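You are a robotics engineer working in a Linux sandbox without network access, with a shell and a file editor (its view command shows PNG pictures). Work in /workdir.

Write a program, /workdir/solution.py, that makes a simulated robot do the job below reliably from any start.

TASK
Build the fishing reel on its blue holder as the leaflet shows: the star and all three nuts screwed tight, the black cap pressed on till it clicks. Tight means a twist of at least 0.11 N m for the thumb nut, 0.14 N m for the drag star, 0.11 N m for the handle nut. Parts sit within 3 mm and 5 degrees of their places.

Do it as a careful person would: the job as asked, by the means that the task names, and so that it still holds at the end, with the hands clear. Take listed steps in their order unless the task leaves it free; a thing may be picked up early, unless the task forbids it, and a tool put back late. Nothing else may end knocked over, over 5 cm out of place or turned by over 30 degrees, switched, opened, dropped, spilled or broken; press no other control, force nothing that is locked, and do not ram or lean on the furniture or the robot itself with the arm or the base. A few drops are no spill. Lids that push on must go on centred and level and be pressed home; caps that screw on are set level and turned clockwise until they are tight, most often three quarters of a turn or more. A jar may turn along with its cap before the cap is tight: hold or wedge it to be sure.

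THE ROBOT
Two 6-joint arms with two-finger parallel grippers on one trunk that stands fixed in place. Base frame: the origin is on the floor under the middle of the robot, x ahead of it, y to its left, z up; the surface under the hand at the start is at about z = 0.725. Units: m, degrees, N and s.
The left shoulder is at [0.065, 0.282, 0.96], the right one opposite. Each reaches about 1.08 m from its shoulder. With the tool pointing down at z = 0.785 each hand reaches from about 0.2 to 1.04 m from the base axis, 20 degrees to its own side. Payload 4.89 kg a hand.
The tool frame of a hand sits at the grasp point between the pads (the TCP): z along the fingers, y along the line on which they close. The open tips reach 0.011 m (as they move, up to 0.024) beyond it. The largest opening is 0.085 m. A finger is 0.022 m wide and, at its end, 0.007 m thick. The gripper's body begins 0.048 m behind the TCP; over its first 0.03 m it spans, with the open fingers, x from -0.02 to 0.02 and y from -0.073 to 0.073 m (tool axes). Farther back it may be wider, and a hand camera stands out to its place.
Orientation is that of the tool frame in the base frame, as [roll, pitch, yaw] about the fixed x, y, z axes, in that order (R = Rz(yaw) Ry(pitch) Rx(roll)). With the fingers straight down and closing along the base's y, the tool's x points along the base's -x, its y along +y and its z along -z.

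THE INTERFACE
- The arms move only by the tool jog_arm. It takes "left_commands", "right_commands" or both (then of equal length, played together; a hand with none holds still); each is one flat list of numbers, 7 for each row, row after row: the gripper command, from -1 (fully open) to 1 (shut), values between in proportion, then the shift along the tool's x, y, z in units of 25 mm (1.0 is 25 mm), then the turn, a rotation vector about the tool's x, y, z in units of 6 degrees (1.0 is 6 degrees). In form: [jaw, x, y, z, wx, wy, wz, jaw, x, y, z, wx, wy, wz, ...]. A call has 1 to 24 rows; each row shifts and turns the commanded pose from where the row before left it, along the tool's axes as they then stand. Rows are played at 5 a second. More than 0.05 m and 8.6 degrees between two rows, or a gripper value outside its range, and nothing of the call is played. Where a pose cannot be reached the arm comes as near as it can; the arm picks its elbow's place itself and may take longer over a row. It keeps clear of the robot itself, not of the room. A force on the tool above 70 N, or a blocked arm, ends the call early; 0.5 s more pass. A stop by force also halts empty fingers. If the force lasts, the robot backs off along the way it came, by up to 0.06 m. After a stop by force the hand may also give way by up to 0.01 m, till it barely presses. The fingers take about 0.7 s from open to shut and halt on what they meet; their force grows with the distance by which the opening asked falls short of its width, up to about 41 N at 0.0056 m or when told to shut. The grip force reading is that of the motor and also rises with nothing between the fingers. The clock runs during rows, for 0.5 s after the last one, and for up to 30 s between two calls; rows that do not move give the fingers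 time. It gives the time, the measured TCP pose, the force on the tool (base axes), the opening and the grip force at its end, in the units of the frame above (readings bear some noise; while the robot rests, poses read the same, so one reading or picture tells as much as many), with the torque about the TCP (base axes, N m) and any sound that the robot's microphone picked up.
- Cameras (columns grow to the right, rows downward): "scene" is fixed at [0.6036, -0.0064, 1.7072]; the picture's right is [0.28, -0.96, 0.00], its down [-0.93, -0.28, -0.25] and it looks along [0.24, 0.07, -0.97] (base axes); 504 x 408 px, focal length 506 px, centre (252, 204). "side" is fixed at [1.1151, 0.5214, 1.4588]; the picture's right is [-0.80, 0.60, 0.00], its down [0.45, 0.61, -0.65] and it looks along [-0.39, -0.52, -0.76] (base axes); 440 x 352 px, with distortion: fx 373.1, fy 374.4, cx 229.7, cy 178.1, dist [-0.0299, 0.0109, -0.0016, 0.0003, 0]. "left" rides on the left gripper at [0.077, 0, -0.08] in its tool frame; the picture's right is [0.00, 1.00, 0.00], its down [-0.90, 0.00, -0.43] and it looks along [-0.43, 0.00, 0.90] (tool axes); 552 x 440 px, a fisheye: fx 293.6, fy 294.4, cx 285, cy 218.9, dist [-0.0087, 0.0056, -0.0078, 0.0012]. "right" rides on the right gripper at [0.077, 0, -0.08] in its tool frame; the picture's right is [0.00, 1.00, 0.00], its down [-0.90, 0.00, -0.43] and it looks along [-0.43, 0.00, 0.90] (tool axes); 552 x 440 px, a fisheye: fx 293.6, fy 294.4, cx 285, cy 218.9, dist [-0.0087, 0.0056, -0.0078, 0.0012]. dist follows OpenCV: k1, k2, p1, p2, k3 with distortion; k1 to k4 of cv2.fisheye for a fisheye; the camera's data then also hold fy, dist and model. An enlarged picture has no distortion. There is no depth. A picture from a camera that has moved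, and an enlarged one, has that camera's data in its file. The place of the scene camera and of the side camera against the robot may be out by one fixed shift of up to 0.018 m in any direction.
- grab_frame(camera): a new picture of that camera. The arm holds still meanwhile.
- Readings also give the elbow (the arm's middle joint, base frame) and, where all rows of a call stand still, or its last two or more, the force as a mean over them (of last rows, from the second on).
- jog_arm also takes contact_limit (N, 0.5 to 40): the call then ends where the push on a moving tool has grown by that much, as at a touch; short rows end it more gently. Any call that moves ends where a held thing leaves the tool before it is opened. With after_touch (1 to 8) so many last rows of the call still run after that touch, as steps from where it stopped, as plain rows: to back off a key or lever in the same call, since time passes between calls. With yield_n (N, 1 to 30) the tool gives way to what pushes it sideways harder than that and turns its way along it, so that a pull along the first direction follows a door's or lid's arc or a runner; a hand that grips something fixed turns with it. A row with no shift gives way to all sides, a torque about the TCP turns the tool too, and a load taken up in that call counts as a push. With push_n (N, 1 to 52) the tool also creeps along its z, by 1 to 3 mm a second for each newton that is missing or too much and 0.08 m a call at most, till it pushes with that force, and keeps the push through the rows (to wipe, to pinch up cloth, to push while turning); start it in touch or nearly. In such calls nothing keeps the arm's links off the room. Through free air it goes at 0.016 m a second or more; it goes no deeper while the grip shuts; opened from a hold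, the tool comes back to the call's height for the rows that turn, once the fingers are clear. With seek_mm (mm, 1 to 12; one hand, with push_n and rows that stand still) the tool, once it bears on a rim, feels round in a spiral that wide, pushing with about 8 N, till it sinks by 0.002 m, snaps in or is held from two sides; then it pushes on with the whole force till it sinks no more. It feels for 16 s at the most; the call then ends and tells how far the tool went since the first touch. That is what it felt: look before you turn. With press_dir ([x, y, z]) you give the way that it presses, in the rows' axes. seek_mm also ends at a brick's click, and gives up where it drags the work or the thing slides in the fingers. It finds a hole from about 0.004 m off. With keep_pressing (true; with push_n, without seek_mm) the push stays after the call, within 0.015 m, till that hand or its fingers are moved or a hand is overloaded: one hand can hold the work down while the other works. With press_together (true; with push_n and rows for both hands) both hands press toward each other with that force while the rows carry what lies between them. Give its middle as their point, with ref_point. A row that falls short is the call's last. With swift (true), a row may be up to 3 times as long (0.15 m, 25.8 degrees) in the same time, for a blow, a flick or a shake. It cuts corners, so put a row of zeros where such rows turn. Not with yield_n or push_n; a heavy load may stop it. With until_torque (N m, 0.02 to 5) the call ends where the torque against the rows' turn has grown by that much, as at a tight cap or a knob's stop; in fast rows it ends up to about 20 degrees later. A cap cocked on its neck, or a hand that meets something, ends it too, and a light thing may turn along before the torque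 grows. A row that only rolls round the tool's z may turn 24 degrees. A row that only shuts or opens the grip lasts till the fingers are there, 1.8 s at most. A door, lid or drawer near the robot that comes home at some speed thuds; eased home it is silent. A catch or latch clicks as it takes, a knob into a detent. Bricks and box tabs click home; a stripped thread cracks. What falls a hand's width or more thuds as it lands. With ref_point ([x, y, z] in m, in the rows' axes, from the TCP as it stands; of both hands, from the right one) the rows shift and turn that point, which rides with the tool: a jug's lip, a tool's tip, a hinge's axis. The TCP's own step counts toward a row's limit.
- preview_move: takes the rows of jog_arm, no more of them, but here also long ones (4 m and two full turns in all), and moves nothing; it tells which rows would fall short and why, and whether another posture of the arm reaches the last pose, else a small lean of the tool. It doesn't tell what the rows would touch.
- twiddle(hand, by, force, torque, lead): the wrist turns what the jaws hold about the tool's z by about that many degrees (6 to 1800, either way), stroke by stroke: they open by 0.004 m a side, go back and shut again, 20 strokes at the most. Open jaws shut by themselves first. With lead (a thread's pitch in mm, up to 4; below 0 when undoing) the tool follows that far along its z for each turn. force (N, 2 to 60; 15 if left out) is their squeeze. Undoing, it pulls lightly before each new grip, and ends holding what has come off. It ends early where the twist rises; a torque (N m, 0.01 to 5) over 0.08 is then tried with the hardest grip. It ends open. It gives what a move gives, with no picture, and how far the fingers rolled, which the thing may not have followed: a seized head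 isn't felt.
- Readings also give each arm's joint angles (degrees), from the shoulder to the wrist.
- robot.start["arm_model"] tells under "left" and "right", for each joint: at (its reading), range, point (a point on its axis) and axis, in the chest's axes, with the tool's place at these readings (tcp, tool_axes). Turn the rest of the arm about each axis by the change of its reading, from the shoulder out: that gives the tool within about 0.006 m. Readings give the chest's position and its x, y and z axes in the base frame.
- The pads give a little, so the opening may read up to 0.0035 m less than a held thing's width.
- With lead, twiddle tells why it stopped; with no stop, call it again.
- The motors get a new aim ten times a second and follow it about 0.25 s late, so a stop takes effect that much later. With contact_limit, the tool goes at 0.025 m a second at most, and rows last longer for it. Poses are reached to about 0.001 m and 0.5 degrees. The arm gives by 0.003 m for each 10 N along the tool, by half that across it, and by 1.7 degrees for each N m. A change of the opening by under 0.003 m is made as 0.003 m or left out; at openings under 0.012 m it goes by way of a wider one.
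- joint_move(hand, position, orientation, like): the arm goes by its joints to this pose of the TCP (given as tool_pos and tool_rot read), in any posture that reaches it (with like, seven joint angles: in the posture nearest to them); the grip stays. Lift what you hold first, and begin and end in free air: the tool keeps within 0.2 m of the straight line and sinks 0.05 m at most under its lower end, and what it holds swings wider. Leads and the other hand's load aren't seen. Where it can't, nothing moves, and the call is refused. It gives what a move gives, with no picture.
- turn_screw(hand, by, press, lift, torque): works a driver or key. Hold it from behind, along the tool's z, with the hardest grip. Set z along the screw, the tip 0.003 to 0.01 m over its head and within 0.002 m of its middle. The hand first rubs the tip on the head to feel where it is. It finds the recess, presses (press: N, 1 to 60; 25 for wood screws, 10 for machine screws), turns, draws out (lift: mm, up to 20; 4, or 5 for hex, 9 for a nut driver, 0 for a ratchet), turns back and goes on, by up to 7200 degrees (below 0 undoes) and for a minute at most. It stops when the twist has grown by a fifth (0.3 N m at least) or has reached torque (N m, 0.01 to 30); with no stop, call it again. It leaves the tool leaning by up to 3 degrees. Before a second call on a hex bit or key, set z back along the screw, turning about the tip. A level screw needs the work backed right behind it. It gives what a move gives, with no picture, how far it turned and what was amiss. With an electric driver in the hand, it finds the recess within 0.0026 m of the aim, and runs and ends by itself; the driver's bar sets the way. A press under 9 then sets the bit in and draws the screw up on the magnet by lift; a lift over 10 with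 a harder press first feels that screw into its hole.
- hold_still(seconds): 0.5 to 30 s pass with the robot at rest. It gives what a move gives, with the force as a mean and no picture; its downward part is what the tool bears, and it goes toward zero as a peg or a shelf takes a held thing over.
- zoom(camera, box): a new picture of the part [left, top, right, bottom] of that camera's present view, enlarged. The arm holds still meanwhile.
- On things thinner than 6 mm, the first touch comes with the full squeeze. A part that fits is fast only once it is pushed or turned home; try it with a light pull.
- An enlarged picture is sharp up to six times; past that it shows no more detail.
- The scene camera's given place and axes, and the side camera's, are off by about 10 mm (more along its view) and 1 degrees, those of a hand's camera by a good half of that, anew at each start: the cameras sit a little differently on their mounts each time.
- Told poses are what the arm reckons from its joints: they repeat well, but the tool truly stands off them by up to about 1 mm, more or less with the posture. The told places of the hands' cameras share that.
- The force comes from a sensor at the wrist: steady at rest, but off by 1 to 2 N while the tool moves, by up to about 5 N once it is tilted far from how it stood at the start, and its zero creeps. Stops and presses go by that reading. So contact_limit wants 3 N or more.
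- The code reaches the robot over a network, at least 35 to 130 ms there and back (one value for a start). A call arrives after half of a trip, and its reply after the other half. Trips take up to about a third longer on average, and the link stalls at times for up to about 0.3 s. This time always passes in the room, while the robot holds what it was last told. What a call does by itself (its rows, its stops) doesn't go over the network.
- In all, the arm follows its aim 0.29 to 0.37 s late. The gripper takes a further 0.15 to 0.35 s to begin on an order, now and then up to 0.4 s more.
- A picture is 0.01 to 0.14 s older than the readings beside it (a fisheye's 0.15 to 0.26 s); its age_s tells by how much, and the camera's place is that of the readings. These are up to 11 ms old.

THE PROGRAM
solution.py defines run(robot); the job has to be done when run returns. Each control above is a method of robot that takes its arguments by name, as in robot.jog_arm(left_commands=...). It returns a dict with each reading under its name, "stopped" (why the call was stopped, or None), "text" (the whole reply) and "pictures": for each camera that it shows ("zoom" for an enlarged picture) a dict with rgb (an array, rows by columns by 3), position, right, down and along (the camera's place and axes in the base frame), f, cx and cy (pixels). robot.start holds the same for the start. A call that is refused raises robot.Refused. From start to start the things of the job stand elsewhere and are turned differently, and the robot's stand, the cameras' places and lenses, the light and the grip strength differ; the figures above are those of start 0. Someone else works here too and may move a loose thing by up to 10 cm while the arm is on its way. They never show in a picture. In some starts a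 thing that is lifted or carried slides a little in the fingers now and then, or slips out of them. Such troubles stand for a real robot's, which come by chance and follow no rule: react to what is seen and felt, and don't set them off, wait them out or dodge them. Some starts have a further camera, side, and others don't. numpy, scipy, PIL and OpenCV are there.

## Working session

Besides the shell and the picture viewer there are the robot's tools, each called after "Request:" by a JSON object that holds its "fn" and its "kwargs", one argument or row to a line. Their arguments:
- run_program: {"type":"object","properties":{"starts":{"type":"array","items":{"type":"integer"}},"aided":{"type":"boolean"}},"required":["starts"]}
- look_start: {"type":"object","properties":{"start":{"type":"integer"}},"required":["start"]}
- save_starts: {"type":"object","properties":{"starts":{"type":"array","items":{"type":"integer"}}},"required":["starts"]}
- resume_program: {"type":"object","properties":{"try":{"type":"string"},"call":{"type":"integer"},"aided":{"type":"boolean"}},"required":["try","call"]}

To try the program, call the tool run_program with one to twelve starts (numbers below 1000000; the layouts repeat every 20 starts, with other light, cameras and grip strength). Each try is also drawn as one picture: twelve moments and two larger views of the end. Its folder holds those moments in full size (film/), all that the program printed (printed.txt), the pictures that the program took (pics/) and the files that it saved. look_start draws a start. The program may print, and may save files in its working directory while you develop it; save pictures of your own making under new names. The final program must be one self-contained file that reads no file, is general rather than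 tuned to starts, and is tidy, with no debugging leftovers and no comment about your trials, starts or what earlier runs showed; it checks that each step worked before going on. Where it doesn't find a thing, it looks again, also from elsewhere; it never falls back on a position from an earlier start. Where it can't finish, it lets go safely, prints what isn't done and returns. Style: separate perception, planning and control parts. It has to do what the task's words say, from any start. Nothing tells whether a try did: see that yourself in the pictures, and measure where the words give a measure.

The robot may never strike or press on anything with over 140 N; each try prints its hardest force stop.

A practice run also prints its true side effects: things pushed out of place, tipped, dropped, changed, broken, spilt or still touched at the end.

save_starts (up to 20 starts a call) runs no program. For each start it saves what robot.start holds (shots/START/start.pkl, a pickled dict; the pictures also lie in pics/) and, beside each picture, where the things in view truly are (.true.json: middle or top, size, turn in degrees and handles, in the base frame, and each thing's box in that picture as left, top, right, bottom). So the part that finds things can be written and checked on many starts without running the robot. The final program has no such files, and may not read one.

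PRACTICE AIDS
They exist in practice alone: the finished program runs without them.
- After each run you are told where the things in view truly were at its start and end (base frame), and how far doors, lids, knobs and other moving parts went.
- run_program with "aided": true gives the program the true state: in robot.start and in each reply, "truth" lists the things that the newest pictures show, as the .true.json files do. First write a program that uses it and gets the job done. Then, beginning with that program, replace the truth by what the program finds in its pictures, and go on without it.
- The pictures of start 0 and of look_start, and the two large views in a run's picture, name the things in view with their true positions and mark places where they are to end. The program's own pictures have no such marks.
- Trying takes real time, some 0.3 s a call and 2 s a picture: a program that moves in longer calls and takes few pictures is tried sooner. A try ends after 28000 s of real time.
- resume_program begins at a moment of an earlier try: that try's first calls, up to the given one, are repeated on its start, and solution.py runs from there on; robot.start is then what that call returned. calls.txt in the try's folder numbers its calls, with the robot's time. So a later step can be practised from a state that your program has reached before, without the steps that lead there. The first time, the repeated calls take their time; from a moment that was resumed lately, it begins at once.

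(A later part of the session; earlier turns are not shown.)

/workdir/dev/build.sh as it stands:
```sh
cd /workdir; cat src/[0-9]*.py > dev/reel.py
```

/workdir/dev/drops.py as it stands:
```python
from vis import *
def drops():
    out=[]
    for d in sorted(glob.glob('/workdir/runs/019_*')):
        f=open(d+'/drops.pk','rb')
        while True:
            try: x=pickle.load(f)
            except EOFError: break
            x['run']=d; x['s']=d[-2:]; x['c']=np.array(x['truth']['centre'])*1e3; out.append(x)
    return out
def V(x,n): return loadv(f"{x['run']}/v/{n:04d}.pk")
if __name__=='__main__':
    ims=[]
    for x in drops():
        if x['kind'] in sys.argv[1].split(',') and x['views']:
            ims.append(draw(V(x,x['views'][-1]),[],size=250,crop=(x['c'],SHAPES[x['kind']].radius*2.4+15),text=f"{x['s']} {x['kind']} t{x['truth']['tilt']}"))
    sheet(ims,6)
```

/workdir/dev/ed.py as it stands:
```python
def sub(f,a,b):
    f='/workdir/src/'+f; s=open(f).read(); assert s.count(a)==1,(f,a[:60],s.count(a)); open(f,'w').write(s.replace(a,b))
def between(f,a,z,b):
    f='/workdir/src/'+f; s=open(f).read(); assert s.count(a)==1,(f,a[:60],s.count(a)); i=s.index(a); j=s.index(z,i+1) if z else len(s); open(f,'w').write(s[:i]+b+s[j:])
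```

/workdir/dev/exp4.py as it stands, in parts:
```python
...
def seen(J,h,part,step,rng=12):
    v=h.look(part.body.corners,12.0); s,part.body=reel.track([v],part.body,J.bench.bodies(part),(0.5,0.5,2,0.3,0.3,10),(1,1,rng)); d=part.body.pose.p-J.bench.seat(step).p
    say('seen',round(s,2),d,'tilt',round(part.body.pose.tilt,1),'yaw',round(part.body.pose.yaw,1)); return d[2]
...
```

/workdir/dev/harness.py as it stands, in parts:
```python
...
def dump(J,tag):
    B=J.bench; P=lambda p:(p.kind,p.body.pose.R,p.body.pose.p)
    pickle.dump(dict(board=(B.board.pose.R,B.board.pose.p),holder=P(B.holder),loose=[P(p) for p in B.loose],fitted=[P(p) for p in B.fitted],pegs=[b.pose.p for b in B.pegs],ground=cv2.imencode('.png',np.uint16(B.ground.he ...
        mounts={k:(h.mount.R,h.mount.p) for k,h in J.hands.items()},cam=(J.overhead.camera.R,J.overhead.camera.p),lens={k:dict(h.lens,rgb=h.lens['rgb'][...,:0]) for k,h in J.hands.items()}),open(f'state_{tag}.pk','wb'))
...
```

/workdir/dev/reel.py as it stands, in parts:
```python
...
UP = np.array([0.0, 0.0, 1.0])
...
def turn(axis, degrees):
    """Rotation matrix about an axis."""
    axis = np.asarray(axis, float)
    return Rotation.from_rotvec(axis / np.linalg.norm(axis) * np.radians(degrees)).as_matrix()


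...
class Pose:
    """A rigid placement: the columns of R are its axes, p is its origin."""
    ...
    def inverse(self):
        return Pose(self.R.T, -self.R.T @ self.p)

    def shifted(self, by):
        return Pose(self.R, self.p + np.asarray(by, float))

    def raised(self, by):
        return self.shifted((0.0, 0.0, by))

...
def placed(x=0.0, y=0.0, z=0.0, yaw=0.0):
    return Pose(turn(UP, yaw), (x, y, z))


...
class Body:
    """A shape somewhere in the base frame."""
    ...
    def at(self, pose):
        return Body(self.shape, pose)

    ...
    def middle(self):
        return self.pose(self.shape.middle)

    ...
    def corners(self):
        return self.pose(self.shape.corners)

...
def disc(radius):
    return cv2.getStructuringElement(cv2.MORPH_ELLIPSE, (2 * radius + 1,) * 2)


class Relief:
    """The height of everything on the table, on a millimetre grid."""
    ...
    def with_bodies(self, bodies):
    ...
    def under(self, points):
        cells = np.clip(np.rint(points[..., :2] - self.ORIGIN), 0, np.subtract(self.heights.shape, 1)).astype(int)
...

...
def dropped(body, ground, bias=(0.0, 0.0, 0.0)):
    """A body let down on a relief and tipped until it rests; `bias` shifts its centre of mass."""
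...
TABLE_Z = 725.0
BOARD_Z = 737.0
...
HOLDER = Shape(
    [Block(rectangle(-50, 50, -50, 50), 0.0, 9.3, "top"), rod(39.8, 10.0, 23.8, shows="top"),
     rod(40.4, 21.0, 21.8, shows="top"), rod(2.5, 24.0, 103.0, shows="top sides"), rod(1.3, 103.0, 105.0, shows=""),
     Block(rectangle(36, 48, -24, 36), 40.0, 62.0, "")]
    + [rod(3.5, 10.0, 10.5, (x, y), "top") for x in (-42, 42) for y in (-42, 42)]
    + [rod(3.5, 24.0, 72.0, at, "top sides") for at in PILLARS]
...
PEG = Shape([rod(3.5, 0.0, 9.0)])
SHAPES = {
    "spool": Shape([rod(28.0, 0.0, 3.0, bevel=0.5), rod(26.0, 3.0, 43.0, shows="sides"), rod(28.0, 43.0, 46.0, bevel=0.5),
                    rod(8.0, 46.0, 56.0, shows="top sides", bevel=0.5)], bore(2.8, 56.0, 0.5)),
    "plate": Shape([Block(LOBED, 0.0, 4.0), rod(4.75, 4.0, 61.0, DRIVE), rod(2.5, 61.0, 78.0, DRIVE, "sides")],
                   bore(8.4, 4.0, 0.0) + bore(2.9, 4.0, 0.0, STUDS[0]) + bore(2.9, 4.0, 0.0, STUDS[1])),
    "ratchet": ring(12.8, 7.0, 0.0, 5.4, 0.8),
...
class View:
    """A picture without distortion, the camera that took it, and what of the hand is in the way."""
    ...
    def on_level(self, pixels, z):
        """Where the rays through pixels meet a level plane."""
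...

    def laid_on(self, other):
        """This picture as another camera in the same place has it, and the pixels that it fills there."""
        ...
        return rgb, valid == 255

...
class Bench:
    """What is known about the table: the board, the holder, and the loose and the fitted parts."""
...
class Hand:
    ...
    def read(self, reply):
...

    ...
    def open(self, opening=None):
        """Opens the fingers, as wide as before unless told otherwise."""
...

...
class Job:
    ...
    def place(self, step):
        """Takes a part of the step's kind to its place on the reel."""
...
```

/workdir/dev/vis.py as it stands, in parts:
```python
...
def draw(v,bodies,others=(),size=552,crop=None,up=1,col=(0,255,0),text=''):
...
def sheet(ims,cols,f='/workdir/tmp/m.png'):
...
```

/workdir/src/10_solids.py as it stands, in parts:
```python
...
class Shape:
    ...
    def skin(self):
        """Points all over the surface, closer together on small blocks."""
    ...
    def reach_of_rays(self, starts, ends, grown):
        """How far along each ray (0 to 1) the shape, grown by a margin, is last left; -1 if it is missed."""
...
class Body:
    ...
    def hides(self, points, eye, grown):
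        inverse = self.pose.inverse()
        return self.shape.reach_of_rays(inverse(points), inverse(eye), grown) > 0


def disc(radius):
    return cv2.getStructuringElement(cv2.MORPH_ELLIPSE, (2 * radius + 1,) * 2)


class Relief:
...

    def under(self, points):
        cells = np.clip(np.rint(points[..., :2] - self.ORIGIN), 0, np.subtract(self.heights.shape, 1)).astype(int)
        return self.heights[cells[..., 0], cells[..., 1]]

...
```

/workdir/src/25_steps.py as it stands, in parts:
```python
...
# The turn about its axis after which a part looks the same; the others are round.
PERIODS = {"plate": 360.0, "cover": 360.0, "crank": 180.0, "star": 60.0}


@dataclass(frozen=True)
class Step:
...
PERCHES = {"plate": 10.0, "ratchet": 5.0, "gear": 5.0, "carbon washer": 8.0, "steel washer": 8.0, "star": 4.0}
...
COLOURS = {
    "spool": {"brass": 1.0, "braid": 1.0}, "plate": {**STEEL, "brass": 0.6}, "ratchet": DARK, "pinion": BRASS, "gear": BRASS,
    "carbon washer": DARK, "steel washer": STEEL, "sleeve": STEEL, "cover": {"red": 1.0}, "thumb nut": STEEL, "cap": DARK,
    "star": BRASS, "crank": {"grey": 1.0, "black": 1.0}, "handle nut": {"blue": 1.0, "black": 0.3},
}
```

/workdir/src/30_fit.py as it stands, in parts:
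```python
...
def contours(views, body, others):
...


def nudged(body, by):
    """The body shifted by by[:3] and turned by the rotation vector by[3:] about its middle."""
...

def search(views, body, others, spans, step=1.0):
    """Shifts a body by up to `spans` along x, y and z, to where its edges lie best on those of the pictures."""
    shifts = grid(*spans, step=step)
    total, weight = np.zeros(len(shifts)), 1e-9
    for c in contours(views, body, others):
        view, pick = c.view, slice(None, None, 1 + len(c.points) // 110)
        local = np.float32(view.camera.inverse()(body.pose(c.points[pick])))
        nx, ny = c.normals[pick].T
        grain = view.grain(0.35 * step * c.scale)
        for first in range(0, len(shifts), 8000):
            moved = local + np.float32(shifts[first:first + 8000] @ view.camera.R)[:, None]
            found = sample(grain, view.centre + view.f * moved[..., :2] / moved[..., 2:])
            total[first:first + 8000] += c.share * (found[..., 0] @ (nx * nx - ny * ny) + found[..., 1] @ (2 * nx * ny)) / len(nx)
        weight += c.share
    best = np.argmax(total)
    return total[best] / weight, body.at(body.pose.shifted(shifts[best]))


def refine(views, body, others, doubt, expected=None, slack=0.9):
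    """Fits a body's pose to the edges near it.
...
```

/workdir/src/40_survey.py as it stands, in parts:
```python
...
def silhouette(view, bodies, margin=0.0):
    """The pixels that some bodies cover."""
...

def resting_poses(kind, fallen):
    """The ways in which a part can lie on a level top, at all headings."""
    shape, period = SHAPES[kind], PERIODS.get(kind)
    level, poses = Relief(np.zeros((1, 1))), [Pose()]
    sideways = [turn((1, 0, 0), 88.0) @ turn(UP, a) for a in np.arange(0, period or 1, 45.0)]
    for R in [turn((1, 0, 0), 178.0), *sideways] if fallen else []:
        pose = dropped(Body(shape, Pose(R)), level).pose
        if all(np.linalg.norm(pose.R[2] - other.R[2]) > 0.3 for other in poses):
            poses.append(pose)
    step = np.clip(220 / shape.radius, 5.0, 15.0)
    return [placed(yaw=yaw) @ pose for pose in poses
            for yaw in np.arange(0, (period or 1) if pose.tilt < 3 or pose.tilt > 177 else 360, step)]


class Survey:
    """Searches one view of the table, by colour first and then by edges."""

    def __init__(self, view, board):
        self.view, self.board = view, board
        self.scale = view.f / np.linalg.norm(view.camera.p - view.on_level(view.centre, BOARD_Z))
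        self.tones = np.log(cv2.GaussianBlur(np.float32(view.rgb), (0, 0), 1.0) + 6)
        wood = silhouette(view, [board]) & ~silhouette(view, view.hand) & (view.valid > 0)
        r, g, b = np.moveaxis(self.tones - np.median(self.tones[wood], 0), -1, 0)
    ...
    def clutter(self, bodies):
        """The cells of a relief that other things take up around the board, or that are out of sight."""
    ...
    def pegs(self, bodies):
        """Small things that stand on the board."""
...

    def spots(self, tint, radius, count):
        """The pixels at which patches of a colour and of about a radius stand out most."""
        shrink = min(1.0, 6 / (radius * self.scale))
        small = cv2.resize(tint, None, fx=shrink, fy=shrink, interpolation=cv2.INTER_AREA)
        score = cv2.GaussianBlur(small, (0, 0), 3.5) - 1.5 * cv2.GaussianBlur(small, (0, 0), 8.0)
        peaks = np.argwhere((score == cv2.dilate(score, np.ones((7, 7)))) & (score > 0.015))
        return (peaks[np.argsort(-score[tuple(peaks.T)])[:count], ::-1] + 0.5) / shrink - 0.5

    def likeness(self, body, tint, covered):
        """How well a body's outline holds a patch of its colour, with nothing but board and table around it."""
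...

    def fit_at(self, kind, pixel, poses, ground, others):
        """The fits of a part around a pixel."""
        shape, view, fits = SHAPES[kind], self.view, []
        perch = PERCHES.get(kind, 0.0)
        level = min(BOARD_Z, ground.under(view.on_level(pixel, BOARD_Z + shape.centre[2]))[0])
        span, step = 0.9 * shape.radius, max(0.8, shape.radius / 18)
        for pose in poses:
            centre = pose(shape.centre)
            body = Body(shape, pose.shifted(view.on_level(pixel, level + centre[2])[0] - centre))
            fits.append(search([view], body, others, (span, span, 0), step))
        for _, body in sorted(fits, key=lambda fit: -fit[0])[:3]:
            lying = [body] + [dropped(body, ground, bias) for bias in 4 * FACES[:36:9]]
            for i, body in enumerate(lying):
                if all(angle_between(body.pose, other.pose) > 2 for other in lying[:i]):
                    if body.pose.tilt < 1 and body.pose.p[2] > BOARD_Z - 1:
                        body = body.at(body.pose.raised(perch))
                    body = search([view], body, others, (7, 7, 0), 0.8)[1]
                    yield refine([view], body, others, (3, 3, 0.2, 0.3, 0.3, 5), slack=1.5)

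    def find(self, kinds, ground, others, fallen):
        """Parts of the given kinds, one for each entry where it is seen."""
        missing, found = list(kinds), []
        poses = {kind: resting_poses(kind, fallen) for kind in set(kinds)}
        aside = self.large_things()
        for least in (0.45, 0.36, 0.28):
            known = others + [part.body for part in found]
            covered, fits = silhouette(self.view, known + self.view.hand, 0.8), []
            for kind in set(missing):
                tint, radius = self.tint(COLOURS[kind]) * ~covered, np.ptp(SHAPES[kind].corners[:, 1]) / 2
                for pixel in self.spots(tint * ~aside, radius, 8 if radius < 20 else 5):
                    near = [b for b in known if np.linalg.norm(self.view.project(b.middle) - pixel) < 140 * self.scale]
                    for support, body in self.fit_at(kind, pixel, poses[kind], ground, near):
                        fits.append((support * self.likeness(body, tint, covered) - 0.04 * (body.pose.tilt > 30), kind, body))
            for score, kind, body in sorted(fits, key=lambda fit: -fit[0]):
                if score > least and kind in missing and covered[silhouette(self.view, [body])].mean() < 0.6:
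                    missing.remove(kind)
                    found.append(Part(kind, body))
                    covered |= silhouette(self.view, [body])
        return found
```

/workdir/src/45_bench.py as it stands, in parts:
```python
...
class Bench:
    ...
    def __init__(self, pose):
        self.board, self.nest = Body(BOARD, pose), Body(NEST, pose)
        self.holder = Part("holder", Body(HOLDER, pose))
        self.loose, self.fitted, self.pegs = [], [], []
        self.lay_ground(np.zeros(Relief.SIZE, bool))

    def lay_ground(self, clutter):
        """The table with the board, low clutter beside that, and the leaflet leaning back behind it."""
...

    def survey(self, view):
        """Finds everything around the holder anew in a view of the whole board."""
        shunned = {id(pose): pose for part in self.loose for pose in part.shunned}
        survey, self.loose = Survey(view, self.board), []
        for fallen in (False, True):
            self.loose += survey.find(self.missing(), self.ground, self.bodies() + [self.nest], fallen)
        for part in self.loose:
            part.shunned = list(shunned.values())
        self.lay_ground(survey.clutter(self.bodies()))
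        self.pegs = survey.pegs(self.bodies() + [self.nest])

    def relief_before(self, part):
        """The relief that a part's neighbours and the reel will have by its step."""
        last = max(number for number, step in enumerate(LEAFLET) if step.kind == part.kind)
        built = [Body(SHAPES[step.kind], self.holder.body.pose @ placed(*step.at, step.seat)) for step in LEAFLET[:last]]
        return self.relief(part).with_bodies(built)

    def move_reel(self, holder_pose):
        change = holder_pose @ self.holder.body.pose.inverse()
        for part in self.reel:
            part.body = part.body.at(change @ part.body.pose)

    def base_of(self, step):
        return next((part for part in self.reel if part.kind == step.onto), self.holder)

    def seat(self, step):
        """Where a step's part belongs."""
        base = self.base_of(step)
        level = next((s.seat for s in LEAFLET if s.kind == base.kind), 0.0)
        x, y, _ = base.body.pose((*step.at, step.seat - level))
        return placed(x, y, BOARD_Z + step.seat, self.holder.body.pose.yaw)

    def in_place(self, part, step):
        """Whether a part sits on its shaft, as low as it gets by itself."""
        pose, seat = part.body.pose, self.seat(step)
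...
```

View /workdir/tmp/m.png

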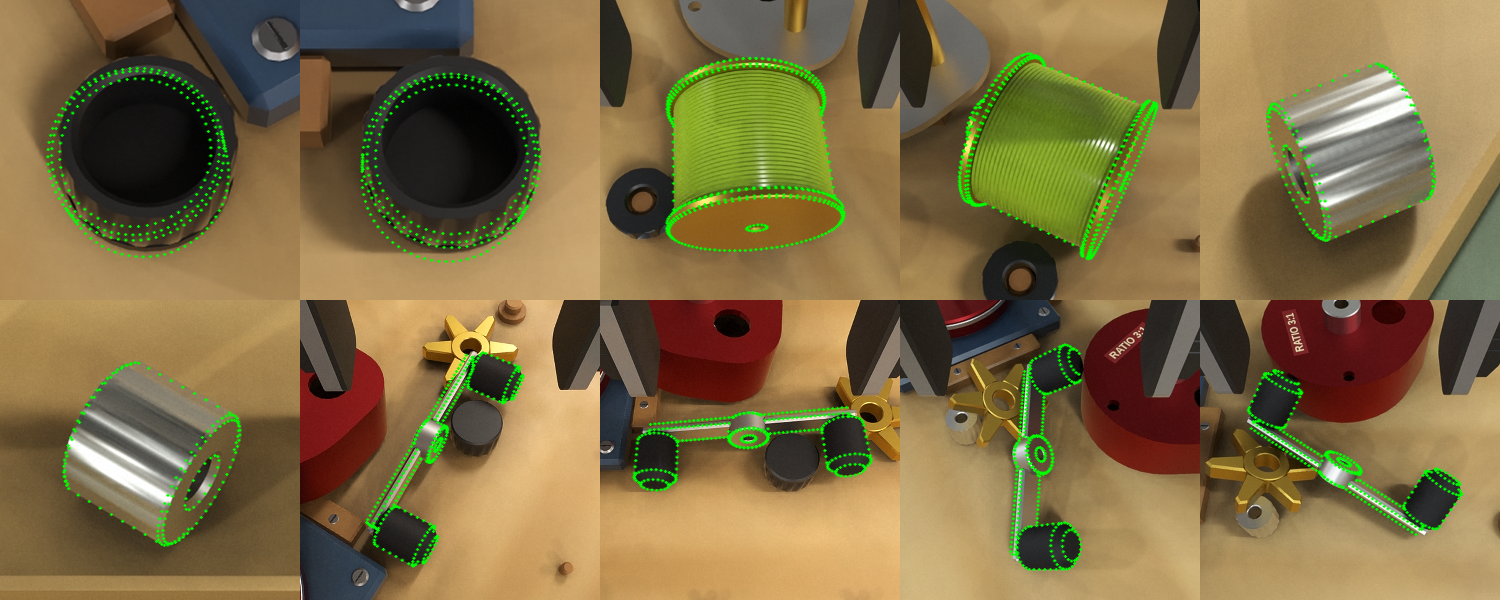

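```bash
cd /workdir/dev; cat > /tmp/new_any.py <<'E'


@lru_cache(maxsize=None)
def ways_to_lie(kind):
    """The poses in which a part rests on a level top, each at one heading."""
    body, level, poses = Body(SHAPES[kind], Pose()), Relief(np.zeros((1, 1))), [Pose()]
    sideways = [turn((1, 0, 0), 88.0) @ turn(UP, a) for a in np.arange(0, PERIODS.get(kind, 1), 45.0)]
    for R in [turn((1, 0, 0), 178.0), *sideways]:
        pose = dropped(body.at(Pose(R)), level).pose
        if all(np.linalg.norm(pose.R[2] - other.R[2]) > 0.3 for other in poses):
            poses.append(pose)
    return [pose for pose in poses if pose.tilt < 135 or kind not in REVERSIBLE]


def at_all_headings(kind, poses):
    step = np.clip(220 / SHAPES[kind].radius, 5.0, 15.0)
    return [placed(yaw=yaw) @ pose for pose in poses
            for yaw in np.arange(0, PERIODS.get(kind, 1) if abs(pose.R[2, 2]) > 0.998 else 360, step)]


def all_ways_up(kind):
    """Orientations of a part, so that any other is near to one of them."""
    twists = np.arange(0, PERIODS.get(kind, 1), max(15, PERIODS.get(kind, 1) / 12))
    return [Pose(Rotation.from_euler("ZYZ", (heading, tilt, twist), degrees=True).as_matrix())
            for tilt in range(0, 91 if kind in REVERSIBLE else 181, 18)
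            for heading in np.arange(0, 360, 360 / max(1, round(20 * np.sin(np.radians(tilt))))) for twist in twists]


def narrow_down(views, kind, bodies, spans, step, axes):
    """The few likeliest of many guesses, shifted and turned about some axes in ever finer steps."""
    turns = [np.zeros(6)] + [np.r_[0, 0, 0, sign * axis] for axis in axes for sign in (1, -1)]
    for count, angle in ((20, 9.0), (12, 4.5), (8, 0.0)):
        kept = []
        for _, body in sorted((search(views, body, [], spans, step, lenient=True) for body in bodies), key=lambda fit: -fit[0]):
            differences = ((body.pose.R - other.pose.R)[:, 0 if kind in PERIODS else 2:] for other in kept)
            if len(kept) < count and all(np.abs(difference).max() > 0.17 for difference in differences):
                kept.append(body)
        bodies = [nudged(body, angle * by) for body in kept for by in turns]
        step = max(step / 2, 0.6)
        spans = 2.1 * step * np.sign(spans)
    return kept


def fit_anyhow(views, kind, foot, others):
    """Fits a part that lies any way up, above or around a point of what bears it."""
    shape = SHAPES[kind]
    span, step = shape.radius / 2 + 4, shape.radius / 9 + 0.2

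    def standing(pose):
        body = Body(shape, pose)
        return body.at(pose.shifted(foot - (*body.middle[:2], body.corners[:, 2].min())))

    def judged(body, doubt, bonus=0.0):
        for slack in (0.7 + shape.radius / 15, 0.9):
            support, body = refine(views, body, others, doubt, slack=slack)
        return (support + bonus - 0.35) * sum(len(c.points) for c in contours(views, body, others)), support, body

    def best(fits):
        return max(fits, key=lambda fit: fit[0])

    resting = narrow_down(views, kind, map(standing, at_all_headings(kind, ways_to_lie(kind))), (span, span, 0), step, [UP])
    leaning = narrow_down(views, kind, map(standing, all_ways_up(kind)), (span, span, 5.1 * step), step, np.eye(3))
    fit = best(judged(body, LEANING) for body in leaning)
    for _ in range(2):
        fit = best([fit] + [judged(nudged(fit[2], sign * by), LEANING) for by in np.diag([step] * 3 + [12] * 3) for sign in (1, -1)])
    return best([fit] + [judged(body, (3, 3, 0.4, 0.4, 0.4, 8), 0.05) for body in resting])[1:]
E
python3 - <<'E'
from ed import *
open('/workdir/src/37_anyhow.py','w').write(open('/tmp/new_any.py').read())
sub('30_fit.py','def search(views, body, others, spans, step=1.0):\n    """Shifts a body by up to `spans` along x, y and z, to where its edges lie best on those of the pictures."""',
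'''def search(views, body, others, spans, step=1.0, lenient=False):
    """Shifts a body by up to `spans` along x, y and z, to where its edges lie best on those of the pictures.

    A lenient search holds nothing against an edge that the picture's edges cross.
    """''')
sub('30_fit.py','''            total[first:first + 8000] += c.share * (found[..., 0] @ (nx * nx - ny * ny) + found[..., 1] @ (2 * nx * ny)) / len(nx)
''','''            agreement = found[..., 0] * (nx * nx - ny * ny) + found[..., 1] * (2 * nx * ny)
            total[first:first + 8000] += c.share * np.mean(np.sqrt(np.clip(agreement, 0, 1)) if lenient else agreement, 1)
''')
sub('30_fit.py','nx, ny = c.normals[pick].T','nx, ny = np.float32(c.normals[pick].T)')
sub('25_steps.py','''PERIODS = {"plate": 360.0, "cover": 360.0, "crank": 180.0, "star": 60.0}
''','''PERIODS = {"plate": 360.0, "cover": 360.0, "crank": 180.0, "star": 60.0}
# The parts that are the same either way up.
REVERSIBLE = {"ratchet", "pinion", "gear", "carbon washer", "steel washer", "sleeve", "thumb nut", "star"}
''')
E
grep -n "RESTING =" ../src/*; sed -i 's/^RESTING = .*/&\nLEANING = (4.0, 4.0, 4.0, 8.0, 8.0, 8.0)/' ../src/35_track.py; sh build.sh
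cat > t_any.py <<'E'
from drops import *
import multiprocessing as mp, reel
cv2.setNumThreads(1)
def one(i):
    x=D[i]; views=[V(x,n) for n in x['views']]; kind=x['kind']; r=SHAPES[kind].radius
    others=[Body(SHAPES.get(k,HOLDER),Pose(R,p)) for k,R,p in x['known'] if k and np.linalg.norm(p-x['c'])<130]
    near=x['c']+np.random.RandomState(i).uniform(-1,1,3)*(0.35*r+2)
    rel=Bench(placed(*x['board'])).ground.with_bodies(others); level=Relief(cv2.morphologyEx(np.float32(rel.heights),cv2.MORPH_OPEN,disc(7))).under(x['c'])
    t=time.process_time(); s,b=fit_anyhow(views,kind,np.r_[near[:2],level],others)
    tt=x['truth']['tilt']; e=abs(b.pose.tilt-tt)
    if kind in REVERSIBLE: e=min(e,abs(180-b.pose.tilt-tt))
    bad=np.linalg.norm(b.middle-x['c'])>3.5 or (e>5 and tt>=0)
    line=f"{i} {x['s']} {kind} s={s:.2f} tilt {b.pose.tilt:.0f}/{tt} d={b.middle-x['c']} level {level-737:.0f} cpu {time.process_time()-t:.0f}"
    return bad,line,draw(views[1],[b],others,size=200,crop=(x['c'],r*2.4+12),text=f"{i} {s:.2f} {b.pose.tilt:.0f}/{tt}"),s,(i,kind,b.pose.R,b.pose.p)
D=[x for x in drops() if len(x['views'])==2]
if __name__=='__main__':
    for k in SHAPES: print(k,[round(p.tilt) for p in ways_to_lie(k)],end='; ')
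    I=[i for i,x in enumerate(D) if len(sys.argv)<2 or x['kind'] in sys.argv[1].split(',') or str(i) in sys.argv[1].split(',')]
    with mp.Pool(2) as P: R=P.map(one,I,1)
    print()
    for bad,l,_,s,_ in R:
        if bad or s<0.55: print('BAD' if bad else 'ok',l)
    print(len(R),'bad',sum(r[0] for r in R),'good supports',np.percentile([r[3] for r in R if not r[0]],[0,10,50]))
    sheet([r[2] for r in R if r[0]] or [R[0][2]],7)
    if len(sys.argv)<2: pickle.dump([r[4] for r in R if not r[0]],open('/workdir/tmp/fallen.pk','wb'))
E
time python3 t_any.py
```

```text
../src/35_track.py:3:RESTING = (2.0, 2.0, 0.8, 0.25, 0.25, 3.0)     # doubts about a part that stands where it is expected
spool [0, 180, 90]; plate [0, 130, 105, 106, 121, 121, 109]; ratchet [0, 90]; pinion [0, 90]; gear [0, 90]; carbon washer [0, 90]; steel washer [0, 90]; sleeve [0, 90]; cover [0, 180, 90, 90, 90, 90, 90, 90, 90, 90]; thumb nut [0, 90]; cap [0, 180, 90]; star [0, 90]; crank [0, 180, 90, 90]; handle nut [0, 180, 90]; 
Still running in the background as job /tmp/bash_jobs.1000/d75a4cef0b8d (pid 8040).
```

```bash
tail -n 16 /tmp/bash_jobs.1000/d75a4cef0b8d/stdout
```

```text
../src/35_track.py:3:RESTING = (2.0, 2.0, 0.8, 0.25, 0.25, 3.0)     # doubts about a part that stands where it is expected
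spool [0, 180, 90]; plate [0, 130, 105, 106, 121, 121, 109]; ratchet [0, 90]; pinion [0, 90]; gear [0, 90]; carbon washer [0, 90]; steel washer [0, 90]; sleeve [0, 90]; cover [0, 180, 90, 90, 90, 90, 90, 90, 90, 90]; thumb nut [0, 90]; cap [0, 180, 90]; star [0, 90]; crank [0, 180, 90, 90]; handle nut [0, 180, 90]; 
BAD 8 21 pinion s=0.60 tilt 46/90 d=[15.18  9.13  4.48] level -12 cpu 4
ok 43 25 crank s=0.50 tilt 87/89 d=[-0.67  0.17 -0.85] level 0 cpu 32
BAD 52 26 plate s=0.55 tilt 62/103 d=[ 32.84 -50.28 -34.81] level 9 cpu 23
ok 57 26 crank s=0.48 tilt 90/90 d=[-0.04 -0.1  -0.34] level 0 cpu 37
BAD 65 28 plate s=0.47 tilt 77/97 d=[ 10.28 -22.68  20.04] level 23 cpu 26
BAD 83 31 crank s=0.38 tilt 90/90 d=[ 1.84 -0.08 -3.47] level 0 cpu 35
ok 92 33 crank s=0.52 tilt 90/90 d=[ 1.05 -0.08 -0.04] level 0 cpu 31
BAD 102 37 crank s=0.37 tilt 73/53 d=[-0.37 -0.14 -1.02] level 0 cpu 35
106 bad 5 good supports [0.48 0.65 0.75]
```

```bash
cd /workdir/dev; sed -i "s/views=\[V(x,n) for n in x\['views'\]\]/views=[V(x,n) for n in x['views']+[x['scan']]]/" t_any.py; time python3 t_any.py 52,65,83,102,43,57,4,21 | tail -n +2
```

```text
ok 43 25 crank s=0.47 tilt 87/89 d=[-0.56  0.18 -0.95] level 0 cpu 48
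ok 57 26 crank s=0.42 tilt 90/90 d=[-0.03 -0.07 -0.37] level 0 cpu 47
BAD 65 28 plate s=0.41 tilt 77/97 d=[ 12.98 -19.48   1.87] level 23 cpu 36
BAD 83 31 crank s=0.38 tilt 90/90 d=[ 1.12  0.11 -3.41] level 0 cpu 48
BAD 102 37 crank s=0.30 tilt 90/53 d=[-0.71  0.84 -8.23] level 0 cpu 46
8 bad 3 good supports [0.42 0.44 0.56]
real	2m49.694s
user	5m33.304s
sys	0m1.015s
```

View /workdir/tmp/m.png

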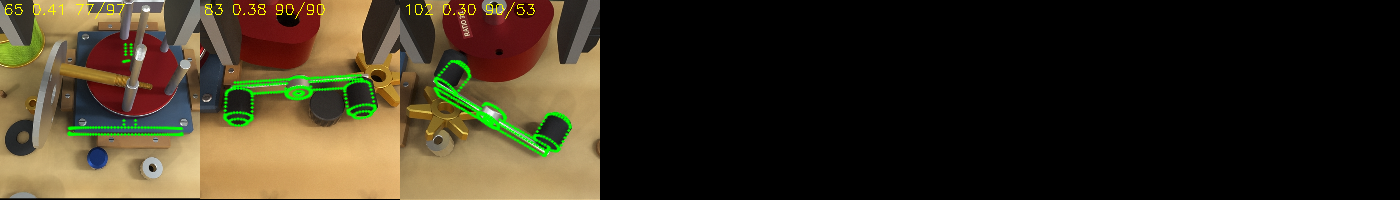

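```bash
cd /workdir/dev; python3 - <<'E'
from ed import *
between('37_anyhow.py','def narrow_down(','',
'''def narrow_down(views, kind, bodies, others, spans, step):
    """The few likeliest of many guesses, moved in ever finer steps; those that may not rise stay level."""
    for count, angle in ((20, 9.0), (12, 4.5), (8, 0.0)):
        kept = []
        for _, body in sorted((search(views, body, [], spans, step, lenient=True) for body in bodies), key=lambda fit: -fit[0]):
            differences = ((body.pose.R - other.pose.R)[:, 0 if kind in PERIODS else 2:] for other in kept)
            if len(kept) < count and all(np.abs(difference).max() > 0.17 for difference in differences):
                kept += [body] * (body.share_inside(others, step) < 0.05)
        bodies = kept + [nudged(body, np.r_[0, 0, 0, sign * angle * axis])
                         for body in kept for axis in (body.pose.R.T if spans[2] else [UP]) for sign in (1, -1)]
        step = max(step / 2, 0.6)
        spans = 2.1 * step * np.sign(spans)
    return kept


def fit_anyhow(views, kind, foot, others, span):
    """Fits a part that lies any way up, within a span around a point of what bears it."""
    shape = SHAPES[kind]
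    step = shape.radius / 9 + 0.2

    def guesses(poses, rise):
        bodies = (Body(shape, pose) for pose in poses)
        bodies = (body.at(body.pose.shifted(foot - (*body.middle[:2], body.corners[:, 2].min()))) for body in bodies)
        return narrow_down(views, kind, bodies, others, (span, span, rise), step)

    def judged(body, doubt, bonus=0.0):
        for slack in (0.7 + shape.radius / 15, 0.9):
            support, body = refine(views, body, others, doubt, slack=slack)
        support *= body.share_inside(others, 1.5) < 0.05
        return (support + bonus - 0.3) * sum(len(c.points) for c in contours(views, body, others)), support, body

    def best(fits):
        return max(fits, key=lambda fit: fit[0], default=(-np.inf, 0.0, Body(shape, placed(*foot))))

    fit = best(judged(body, LEANING) for body in guesses(all_ways_up(kind), 5.1 * step))
    for size in (1.0, 0.5, 1.0):
        moves = size * np.kron(np.diag([min(step, 4.0), 20.0]), fit[2].pose.R.T)
        fit = best([fit] + [judged(nudged(fit[2], by), LEANING) for by in np.r_[moves, -moves]])
    resting = guesses(at_all_headings(kind, ways_to_lie(kind)), 0.0)
    return best([fit] + [judged(body, (3, 3, 0.4, 0.4, 0.4, 8), 0.05) for body in resting])[1:]
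''')
sub('10_solids.py','''        return self.shape.reach_of_rays(inverse(points), inverse(eye), grown) > 0
''','''        return self.shape.reach_of_rays(inverse(points), inverse(eye), grown) > 0

    def share_inside(self, others, depth):
        """How much of the surface lies deep in other bodies."""
        points = self.pose(self.shape.skin[::1 + len(self.shape.skin) // 200])
        return sum(other.hides(points, points + 0.01, -depth).mean() for other in others)
''')
E
sh build.sh; sed -i "s/views=\[V(x,n) for n in x\['views'\]+\[x\['scan'\]\]\]/views=[V(x,n) for n in x['views']]/; s/level\],others)/level],others+[Body(BOARD,placed(*x['board']))],r\/2+4)/" t_any.py; time python3 t_any.py 52,65,83,102,43,57,4,21,8,13,31,84 | tail -n +2
```

```text
multiprocessing.pool.RemoteTraceback: 
"""
Traceback (most recent call last):
  File "/workdir/dev/t_any.py", line 9, in one
    t=time.process_time(); s,b=fit_anyhow(views,kind,np.r_[near[:2],level],others+[Body(BOARD,placed(*x['board']))],r/2+4)
                               ~~~~~~~~~~^^^^^^^^^^^^^^^^^^^^^^^^^^^^^^^^^^^^^^^^^^^^^^^^^^^^^^^^^^^^^^^^^^^^^^^^^^^^^^^^^
  File "/workdir/dev/reel.py", line 757, in fit_anyhow
    fit = best(judged(body, LEANING) for body in guesses(all_ways_up(kind), 5.1 * step))
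                                                 ~~~~~~~^^^^^^^^^^^^^^^^^^^^^^^^^^^^^^^
  File "/workdir/dev/reel.py", line 746, in guesses
    return narrow_down(views, kind, bodies, others, (span, span, rise), step)
  File "/workdir/dev/reel.py", line 730, in narrow_down
    kept += [body] * (body.share_inside(others, step) < 0.05)
            ~~~~~~~^~~~~~~~~~~~~~~~~~~~~~~~~~~~~~~~~~~~~~~~~~
TypeError: can't multiply sequence by non-int of type 'numpy.bool'
"""

The above exception was the direct cause of the following exception:

Traceback (most recent call last):
  File "/workdir/dev/t_any.py", line 19, in <module>
    with mp.Pool(2) as P: R=P.map(one,I,1)
                            ~~~~~^^^^^^^^^
TypeError: can't multiply sequence by non-int of type 'numpy.bool'

real	1m37.680s
user	3m8.678s
sys	0m0.428s
```

```bash
cd /workdir/dev; python3 - <<'E'
from ed import *
sub('37_anyhow.py','''            if len(kept) < count and all(np.abs(difference).max() > 0.17 for difference in differences):
                kept += [body] * (body.share_inside(others, step) < 0.05)
''','''            if len(kept) < count and all(np.abs(d).max() > 0.17 for d in differences) and body.share_inside(others, step) < 0.05:
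                kept.append(body)
''')
E
sh build.sh; time python3 t_any.py 52,65,83,102,43,57,4,21,8,13,31,84 | tail -n +2
```

```text
ok 31 24 thumb nut s=0.41 tilt 90/90 d=[-0.34  0.26  0.42] level 0 cpu 6
ok 43 25 crank s=0.50 tilt 87/89 d=[-0.66  0.17 -0.85] level 0 cpu 32
BAD 52 26 plate s=0.34 tilt 104/103 d=[-1.9   6.51 -1.22] level 9 cpu 24
ok 57 26 crank s=0.48 tilt 90/90 d=[-0.04 -0.1  -0.34] level 0 cpu 33
BAD 65 28 plate s=0.46 tilt 77/97 d=[ 10.12 -22.59  20.77] level 23 cpu 25
BAD 83 31 crank s=0.38 tilt 90/90 d=[ 1.84 -0.08 -3.47] level 0 cpu 33
ok 102 37 crank s=0.48 tilt 54/53 d=[-0.13 -0.01 -2.16] level 0 cpu 32
12 bad 3 good supports [0.41 0.46 0.58]
real	2m19.577s
user	4m21.801s
sys	0m0.451s
```

```bash
cd /workdir/dev; python3 - <<'E'
from ed import *
# perception
sub('37_anyhow.py','''    resting = guesses(at_all_headings(kind, ways_to_lie(kind)), 0.0)
    return best([fit] + [judged(body, (3, 3, 0.4, 0.4, 0.4, 8), 0.05) for body in resting])[1:]
''','''    resting = [search(views, body, others, (1.0, 1.0, 1.5), 0.5, lenient=True)[1]
               for body in guesses(at_all_headings(kind, ways_to_lie(kind)), 0.0)]
    return best([fit] + [judged(body, (3, 3, 0.8, 0.4, 0.4, 8), 0.05) for body in resting])[1:]
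''')
between('37_anyhow.py','    body, level, poses = Body','\n\ndef at_all_headings','''    shape, level = SHAPES[kind], Relief(np.zeros((1, 1)))
    tipped = [turn((1, 0, 0), 178.0)] + [turn((1, 0, 0), 88.0) @ turn(UP, a) for a in np.arange(0, PERIODS.get(kind, 1), 45.0)]
    over, *lying = (dropped(Body(shape, Pose(R)), level).pose for R in tipped)
    lowest = min(pose(shape.centre)[2] for pose in lying)
    return [Pose()] + [pose for pose in lying if pose(shape.centre)[2] < lowest + 0.5] + [over] * (kind not in REVERSIBLE)
''')
between('40_survey.py','def resting_poses(','class Survey','')
sub('40_survey.py','''    def find(self, kinds, ground, others, fallen):
        """Parts of the given kinds, one for each entry where it is seen."""
        missing, found = list(kinds), []
        poses = {kind: resting_poses(kind, fallen) for kind in set(kinds)}
''','''    def find(self, kinds, ground, others):
        """Standing parts of the given kinds, one for each entry where it is seen."""
        missing, found = list(kinds), []
''')
sub('40_survey.py','''                tint, radius = self.tint(COLOURS[kind]) * ~covered, np.ptp(SHAPES[kind].corners[:, 1]) / 2
                for pixel in self.spots(tint * ~aside, radius, 8 if radius < 20 else 5):
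''','''                tint = self.tint(COLOURS[kind]) * ~covered
                for pixel in self.spots(tint * ~aside, kind, 8 if SHAPES[kind].radius < 20 else 5):
''')
sub('40_survey.py','''self.fit_at(kind, pixel, poses[kind], ground, near):
                        fits.append((support * self.likeness(body, tint, covered) - 0.04 * (body.pose.tilt > 30), kind, body))
''','''self.fit_at(kind, pixel, ground, near):
                        fits.append((support * self.likeness(body, tint, covered) - 0.04 * (body.pose.tilt > 30), kind, body))
''')
sub('40_survey.py','def fit_at(self, kind, pixel, poses, ground, others):\n        """The fits of a part around a pixel."""','def fit_at(self, kind, pixel, ground, others):\n        """The fits of a standing part around a pixel."""')
sub('40_survey.py','for pose in poses:\n            centre','for pose in at_all_headings(kind, [Pose()]):\n            centre')
sub('40_survey.py','''    def spots(self, tint, radius, count):
        """The pixels at which patches of a colour and of about a radius stand out most."""
        shrink = min(1.0, 6 / (radius * self.scale))
''','''    def changes(self, earlier):
        """The pixels that are not as in an earlier view from the same place."""
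        rgb, known = earlier.laid_on(self.view)
        difference = self.tones - np.log(cv2.GaussianBlur(np.float32(rgb), (0, 0), 1.0) + 6)
        changed = np.uint8((np.abs(difference - np.median(difference[known], 0)).max(2) > 0.18) | ~known)
        return cv2.morphologyEx(changed, cv2.MORPH_OPEN, disc(2)) > 0

    def spots(self, tint, kind, count):
        """The pixels at which patches of a colour and of about a part's size stand out most."""
        shrink = min(1.0, 12 / (np.ptp(SHAPES[kind].corners[:, 1]) * self.scale))
''')
sub('10_solids.py','''    def under(self, points):''','''    def without_posts(self):
        return Relief(cv2.morphologyEx(self.heights, cv2.MORPH_OPEN, disc(7)))

    def under(self, points):''')
between('45_bench.py','    def survey(self, view):','    def relief_before','''    def survey(self, view):
        """Finds everything around the holder in a view of the whole board."""
        survey = Survey(view, self.board)
        self.loose = survey.find(self.missing(), self.ground, self.bodies() + [self.nest])
        self.lay_ground(survey.clutter(self.bodies()))
        self.pegs = survey.pegs(self.bodies() + [self.nest])
        self.pegs += [Body(PEG, placed(*part.body.pose.p[:2], BOARD_Z)) for part in self.loose
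                      if part.kind in PERCHES and part.body.pose.p[2] > BOARD_Z + 2]
        bare = view.valid * ~silhouette(view, [part.body for part in self.loose], 2.0)
        self.backdrop = View(view.rgb, view.f, view.centre, view.camera, valid=bare)

    def forget_strays(self, survey):
        """Keeps only those loose parts that a view shows where they were."""
        for part in list(self.loose):
            others = self.bodies(part)
            support, body = refine([survey.view], part.body, others, (1.0, 1.0, 0.2, 0.3, 0.3, 2.0))
            if support * survey.likeness(body, survey.tint(COLOURS[part.kind]), silhouette(survey.view, others)) < 0.15:
                self.loose.remove(part)

    def suspects(self, kind, survey, worth_a_look):
        """Points of the table, the board or the reel on which something of a part's colour lies."""
        view, relief, tint = survey.view, self.relief().without_posts(), survey.tint(COLOURS[kind])
        alike = [part.body for part in self.fitted + self.loose if COLOURS[part.kind].keys() & COLOURS[kind].keys()]
        for pixel in survey.spots(tint * worth_a_look * ~silhouette(view, alike + view.hand, 1.5), kind, 3):
            ray = np.concatenate([view.on_level(pixel, z) for z in np.arange(BOARD_Z + 170, TABLE_Z, -2.0)])
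            x, y, _ = point = ray[np.argmax(ray[:, 2] - relief.under(ray) < 2 + 0.6 * SHAPES[kind].radius)]
            yield np.array([x, y, relief.under(point)])

    def around(self, point):
        """The bodies that may hide a part near a point, or that it cannot be inside."""
        near = [body for body in self.bodies() if np.linalg.norm((body.middle - point)[:2]) < 150]
        return near + [self.nest, self.board.at(self.board.pose.raised(-2.0))]

''')
sub('45_bench.py','''        self.loose, self.fitted, self.pegs = [], [], []
''','''        self.loose, self.fitted, self.pegs = [], [], []
        self.backdrop = None
''')
E
grep -n "Site(" ../src/25_steps.py | head -3; cat t_plan.py; cat t_fake.py; cat t_survey.py
```

```text
15:    "spool": [Site(56.0, 30.0, 46.0)],
16:    "plate": [Site(9.5, 36.0, 61.0, DRIVE)],
17:    "ratchet": [Site(25.6, -2.5, 7.0)],
import sys; sys.path.insert(0,'/workdir/dev')
from vis import *
import json
HS={0:(840,50),3:(790,-100),4:(790,100),7:(890,-100),8:(840,-50),11:(790,-50),13:(790,-50),14:(890,50),15:(840,-100),17:(840,-100),16:(890,-50),19:(790,50)}
def bench(s):
    H=placed(*HS.get(s%20,(790,0)),737); B=Bench(H)
    for k,T,t in truth(json.load(open(f'/workdir/shots/{s}/pics/000_scene.true.json'))): B.loose.append(Part(k,Body(SHAPES[k],T)))
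    B.loose.append(Part('handle nut',Body(SHAPES['handle nut'],H@placed(-100,-77,0))))
    x,y=np.indices(Relief.SIZE)+(Relief.ORIGIN-B.board.pose.p[:2])[:,None,None]; B.lay_ground((x>132)&(abs(y)<200)&(s%20 not in(3,11)))
    return B
def d(c): return f'{c.side[0]}{180-c.grasp.tilt:.0f}'+(f' c{c.cost:.1f}' if c.cost>1.5 else '')+(f' d{c.drop:.0f}' if c.drop>0.5 else '')+(' knob' if c.site.cost else '')
if __name__=='__main__':
  for s in map(int,sys.argv[1:]):
    B=bench(s); out=[]; t=time.process_time()
    for p in B.loose:
        if np.linalg.norm((p.body.pose.p-B.board.pose.p)[:2])<150:
            a,b=cost_of_taking(p,B.relief(p)),cost_of_taking(p,B.relief_before(p))
            if b>a+0.3 or a==np.inf:
                st=[st for st in LEAFLET if st.kind==p.kind][0]; r=plan_relay(p,st,B.seat(LEAFLET[0])@placed(*st.at,st.seat-24),B.board.pose,B.relief(p))
                out.append(f'EARLY {p.kind} {a:.1f} {b:.1f} '+(d(r) if r else 'FAIL'))
                if r: p.body=p.body.at(r.goal)
    for st in LEAFLET:
        ps=[p for p in B.loose if p.kind==st.kind]; seat=B.seat(st)
        if ps:
            p=ps[0]; here=B.relief(p); c=plan_fitting(p,st,seat,here); tag=''
            if not c:
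                r=plan_relay(p,st,seat,B.board.pose,here); tag='RELAY '+(f'{d(r)} {(r.goal.p-B.board.pose.p)[:2].round()} ' if r else 'FAIL ')
                if r: p.body=p.body.at(r.goal); c=plan_fitting(p,st,seat,here)
            B.loose.remove(p)
            o=f'{st.kind[:3]} {tag}'+(d(c) if c else 'NONE')
        else: p=Part(st.kind,Body(SHAPES[st.kind],seat)); o=st.kind[:5]+' unseen'
        p.body=p.body.at(seat); B.fitted.append(p)
        if st.twist: k=plan_strokes(TURNING_SITES[st.kind],seat,B.relief(p)); o+=f' [{k.side[0]}{k.lean} {k.span:.0f}]'
        if st.push: sd,T=plan_touch(seat((0,0,16)),B.relief(p)); o+=f' [{sd[0]}{180-T.tilt:.0f}]'
        if len(o)>6: out.append(o.replace('[l0 320]','').replace('[r0 320]',''))
    print(s,f'{time.process_time()-t:.0f}s','|'.join(out))
# kinematic dry run: no pictures, perfect perception
from t_plan import *
import reel, traceback
class Fake:
    class Refused(Exception): pass
    def __init__(s,sn):
        s.start=pickle.load(open(f'/workdir/shots/{sn}/start.pkl','rb')); s.n=0; s.t=0; s.turned=0; s.ct=0
        s.P={k:Pose(Rotation.from_euler('xyz',s.start[k+'_tool_rot'],degrees=True).as_matrix(),1e3*np.array(s.start[k+'_tool_pos'])) for k in SIDES}; s.w={k:85 for k in SIDES}; s.J=None; s.worst={}
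    def jog_arm(s,**k):
        side='left' if 'left_commands' in k else 'right'; rows=np.reshape(k[side+'_commands'],(-1,7)); assert 1<=len(rows)<=24; s.n+=1; s.t+=0.2*len(rows)+0.6
        pt=np.array(k.get('ref_point',[0,0,0]))*1e3; stop=None; text=''; h=s.J.hands[side]; F=0
        fr=[f.name for f in traceback.extract_stack()]; rel=s.J.bench.relief(s.J.load.part if s.J.load else s.J.sought if 'take' in fr else s.J.bench.fitted[-1] if s.J.bench.fitted and ('screw' in fr or 'press' in fr) else None)
        for r in rows:
            R=Rotation.from_rotvec(r[4:]*6,degrees=True).as_matrix(); d=pt+r[1:4]*25-R@pt
            pure=np.abs(r[1:6]).max()<1e-6
            if np.linalg.norm(d)>50 or np.linalg.norm(r[4:])*6>(24 if pure else 8.6): raise s.Refused(f'row {r}')
            s.P[side]=T=s.P[side]@Pose(R,d); res,roll=stretch(side,T)
            if res<1 or abs(roll)>172: print('  limit',fr[-6:-2],res,roll)
            g=rel.gap(T(hand_skin(round(s.w[side]),round(s.w[side]))))
            if g<-0.5 and 'open' not in fr and 'press' not in fr: key=(len(s.J.bench.fitted),*fr[-6:-3]); s.worst[key]=min(s.worst.get(key,0),round(g,1))
            if 'until_torque' in k:
                s.turned+=np.linalg.norm(r[4:])*6; s.ct+=.2
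                if s.turned>2170: stop='asked'; s.turned=2165 if k['until_torque']<0.1 else 0; break
        s.w[side]=w=85*(1-r[0])/2; sq=0
        if 'shut_on' in fr: s.hw=(TURNING_SITES[s.J.bench.fitted[-1].kind] if 'screw' in fr else SITES[s.J.sought.kind][0]).width
        if w<1 and 'press' not in fr and ('shut_on' in fr or h.held): s.w[side]=s.hw; sq=34
        if 'press' in fr and 'lower' in fr: stop='asked'; text='heard: snap'
        if 'screw' in fr and stop: p=s.J.bench.fitted[-1]; p.body=p.body.at(placed(*p.body.pose.p[:2],737+LEAFLET[len(s.J.bench.fitted)-1].seat,p.body.pose.yaw))
        o=dict(stopped=stop,text=text); T=s.P[side]
        o.update({f'{side}_tool_pos':T.p/1e3,f'{side}_tool_rot':Rotation.from_matrix(T.R).as_euler('xyz',degrees=True),f'{side}_wrist_force':[0,0,0],f'{side}_wrist_torque':[0,0,0],f'{side}_width':s.w[side]/1e3,f'{side}_finger_force':sq}); return o
reel.Hand.look=lambda s,*a:s.rest(); reel.track=lambda v,b,*a:(0.9,b); reel.refine=lambda v,b,*a:(0.9,b)
for sn in map(int,sys.argv[1:]):
    r=Fake(sn); J=r.J=Job(r); t=time.process_time()
    def prep(): J.park(); J.bench=bench(sn)
    J.prepare=prep; J.build(); print(sn,'calls',r.n,'sim',round(r.t),'contact',round(r.ct),'cpu',round(time.process_time()-t),'fitted',len(J.bench.fitted),r.worst)
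import sys; sys.path.insert(0,'/workdir/dev')
from vis import *
ims=[]
for s in map(int,sys.argv[1:]):
    v,tr,H=scan016(s); t=time.process_time(); board=Body(BOARD,H); sc,v.camera=fit_camera(v,board); t1=time.process_time()
    S=Survey(v,board); B=Bench(H); t2=time.process_time()
    B.loose=S.find([st.kind for st in LEAFLET],B.ground,[B.holder.body,B.nest],False); t3=time.process_time(); B.lay_ground(S.clutter(B.bodies())); B.pegs=S.pegs(B.bodies()+[B.nest])
    print(s,'cam',round(sc,2),'found',len(B.loose),'pegs',len(B.pegs),'cpu',np.round([t1-t,t2-t1,t3-t2,time.process_time()-t3],1))
    o=[]
    for p in B.loose:
        T=[T for k,T,_ in tr if k==p.kind]
        T=min(T,key=lambda T:np.linalg.norm(T.p-p.body.pose.p)) if T else p.body.pose; e=np.linalg.norm((T.p-p.body.pose.p)[:2]); dy=wrap(T.yaw-p.body.pose.yaw,PERIODS.get(p.kind,1e-3))
        if p.score<0.42 or e>1.8 or abs(dy)>2 or p.kind=='crank' or p.body.pose.tilt>1.5: o.append(f'{p.kind[:6]} {p.score:.2f}'+(f' !e{e:.1f} y{dy:.0f}' if e>1.8 or abs(dy)>2 else '')+(f' tilt{p.body.pose.tilt:.0f}' if p.body.pose.tilt>1.5 else ''))
    print('   ',' | '.join(o))
    im=top_view(v,H,(-220,-420),(200,420),1.0)[0][...,::-1].copy(); i,j=np.int32(H.p[:2]-(220,420)-Relief.ORIGIN); h=B.relief().heights[i:i+420,j:j+840]
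    e=cv2.Canny(np.uint8(h>738)*255,50,100)>0; im[e]=(0,0,255); ims.append(im[::-1,::-1])
sheet(ims,2)
```

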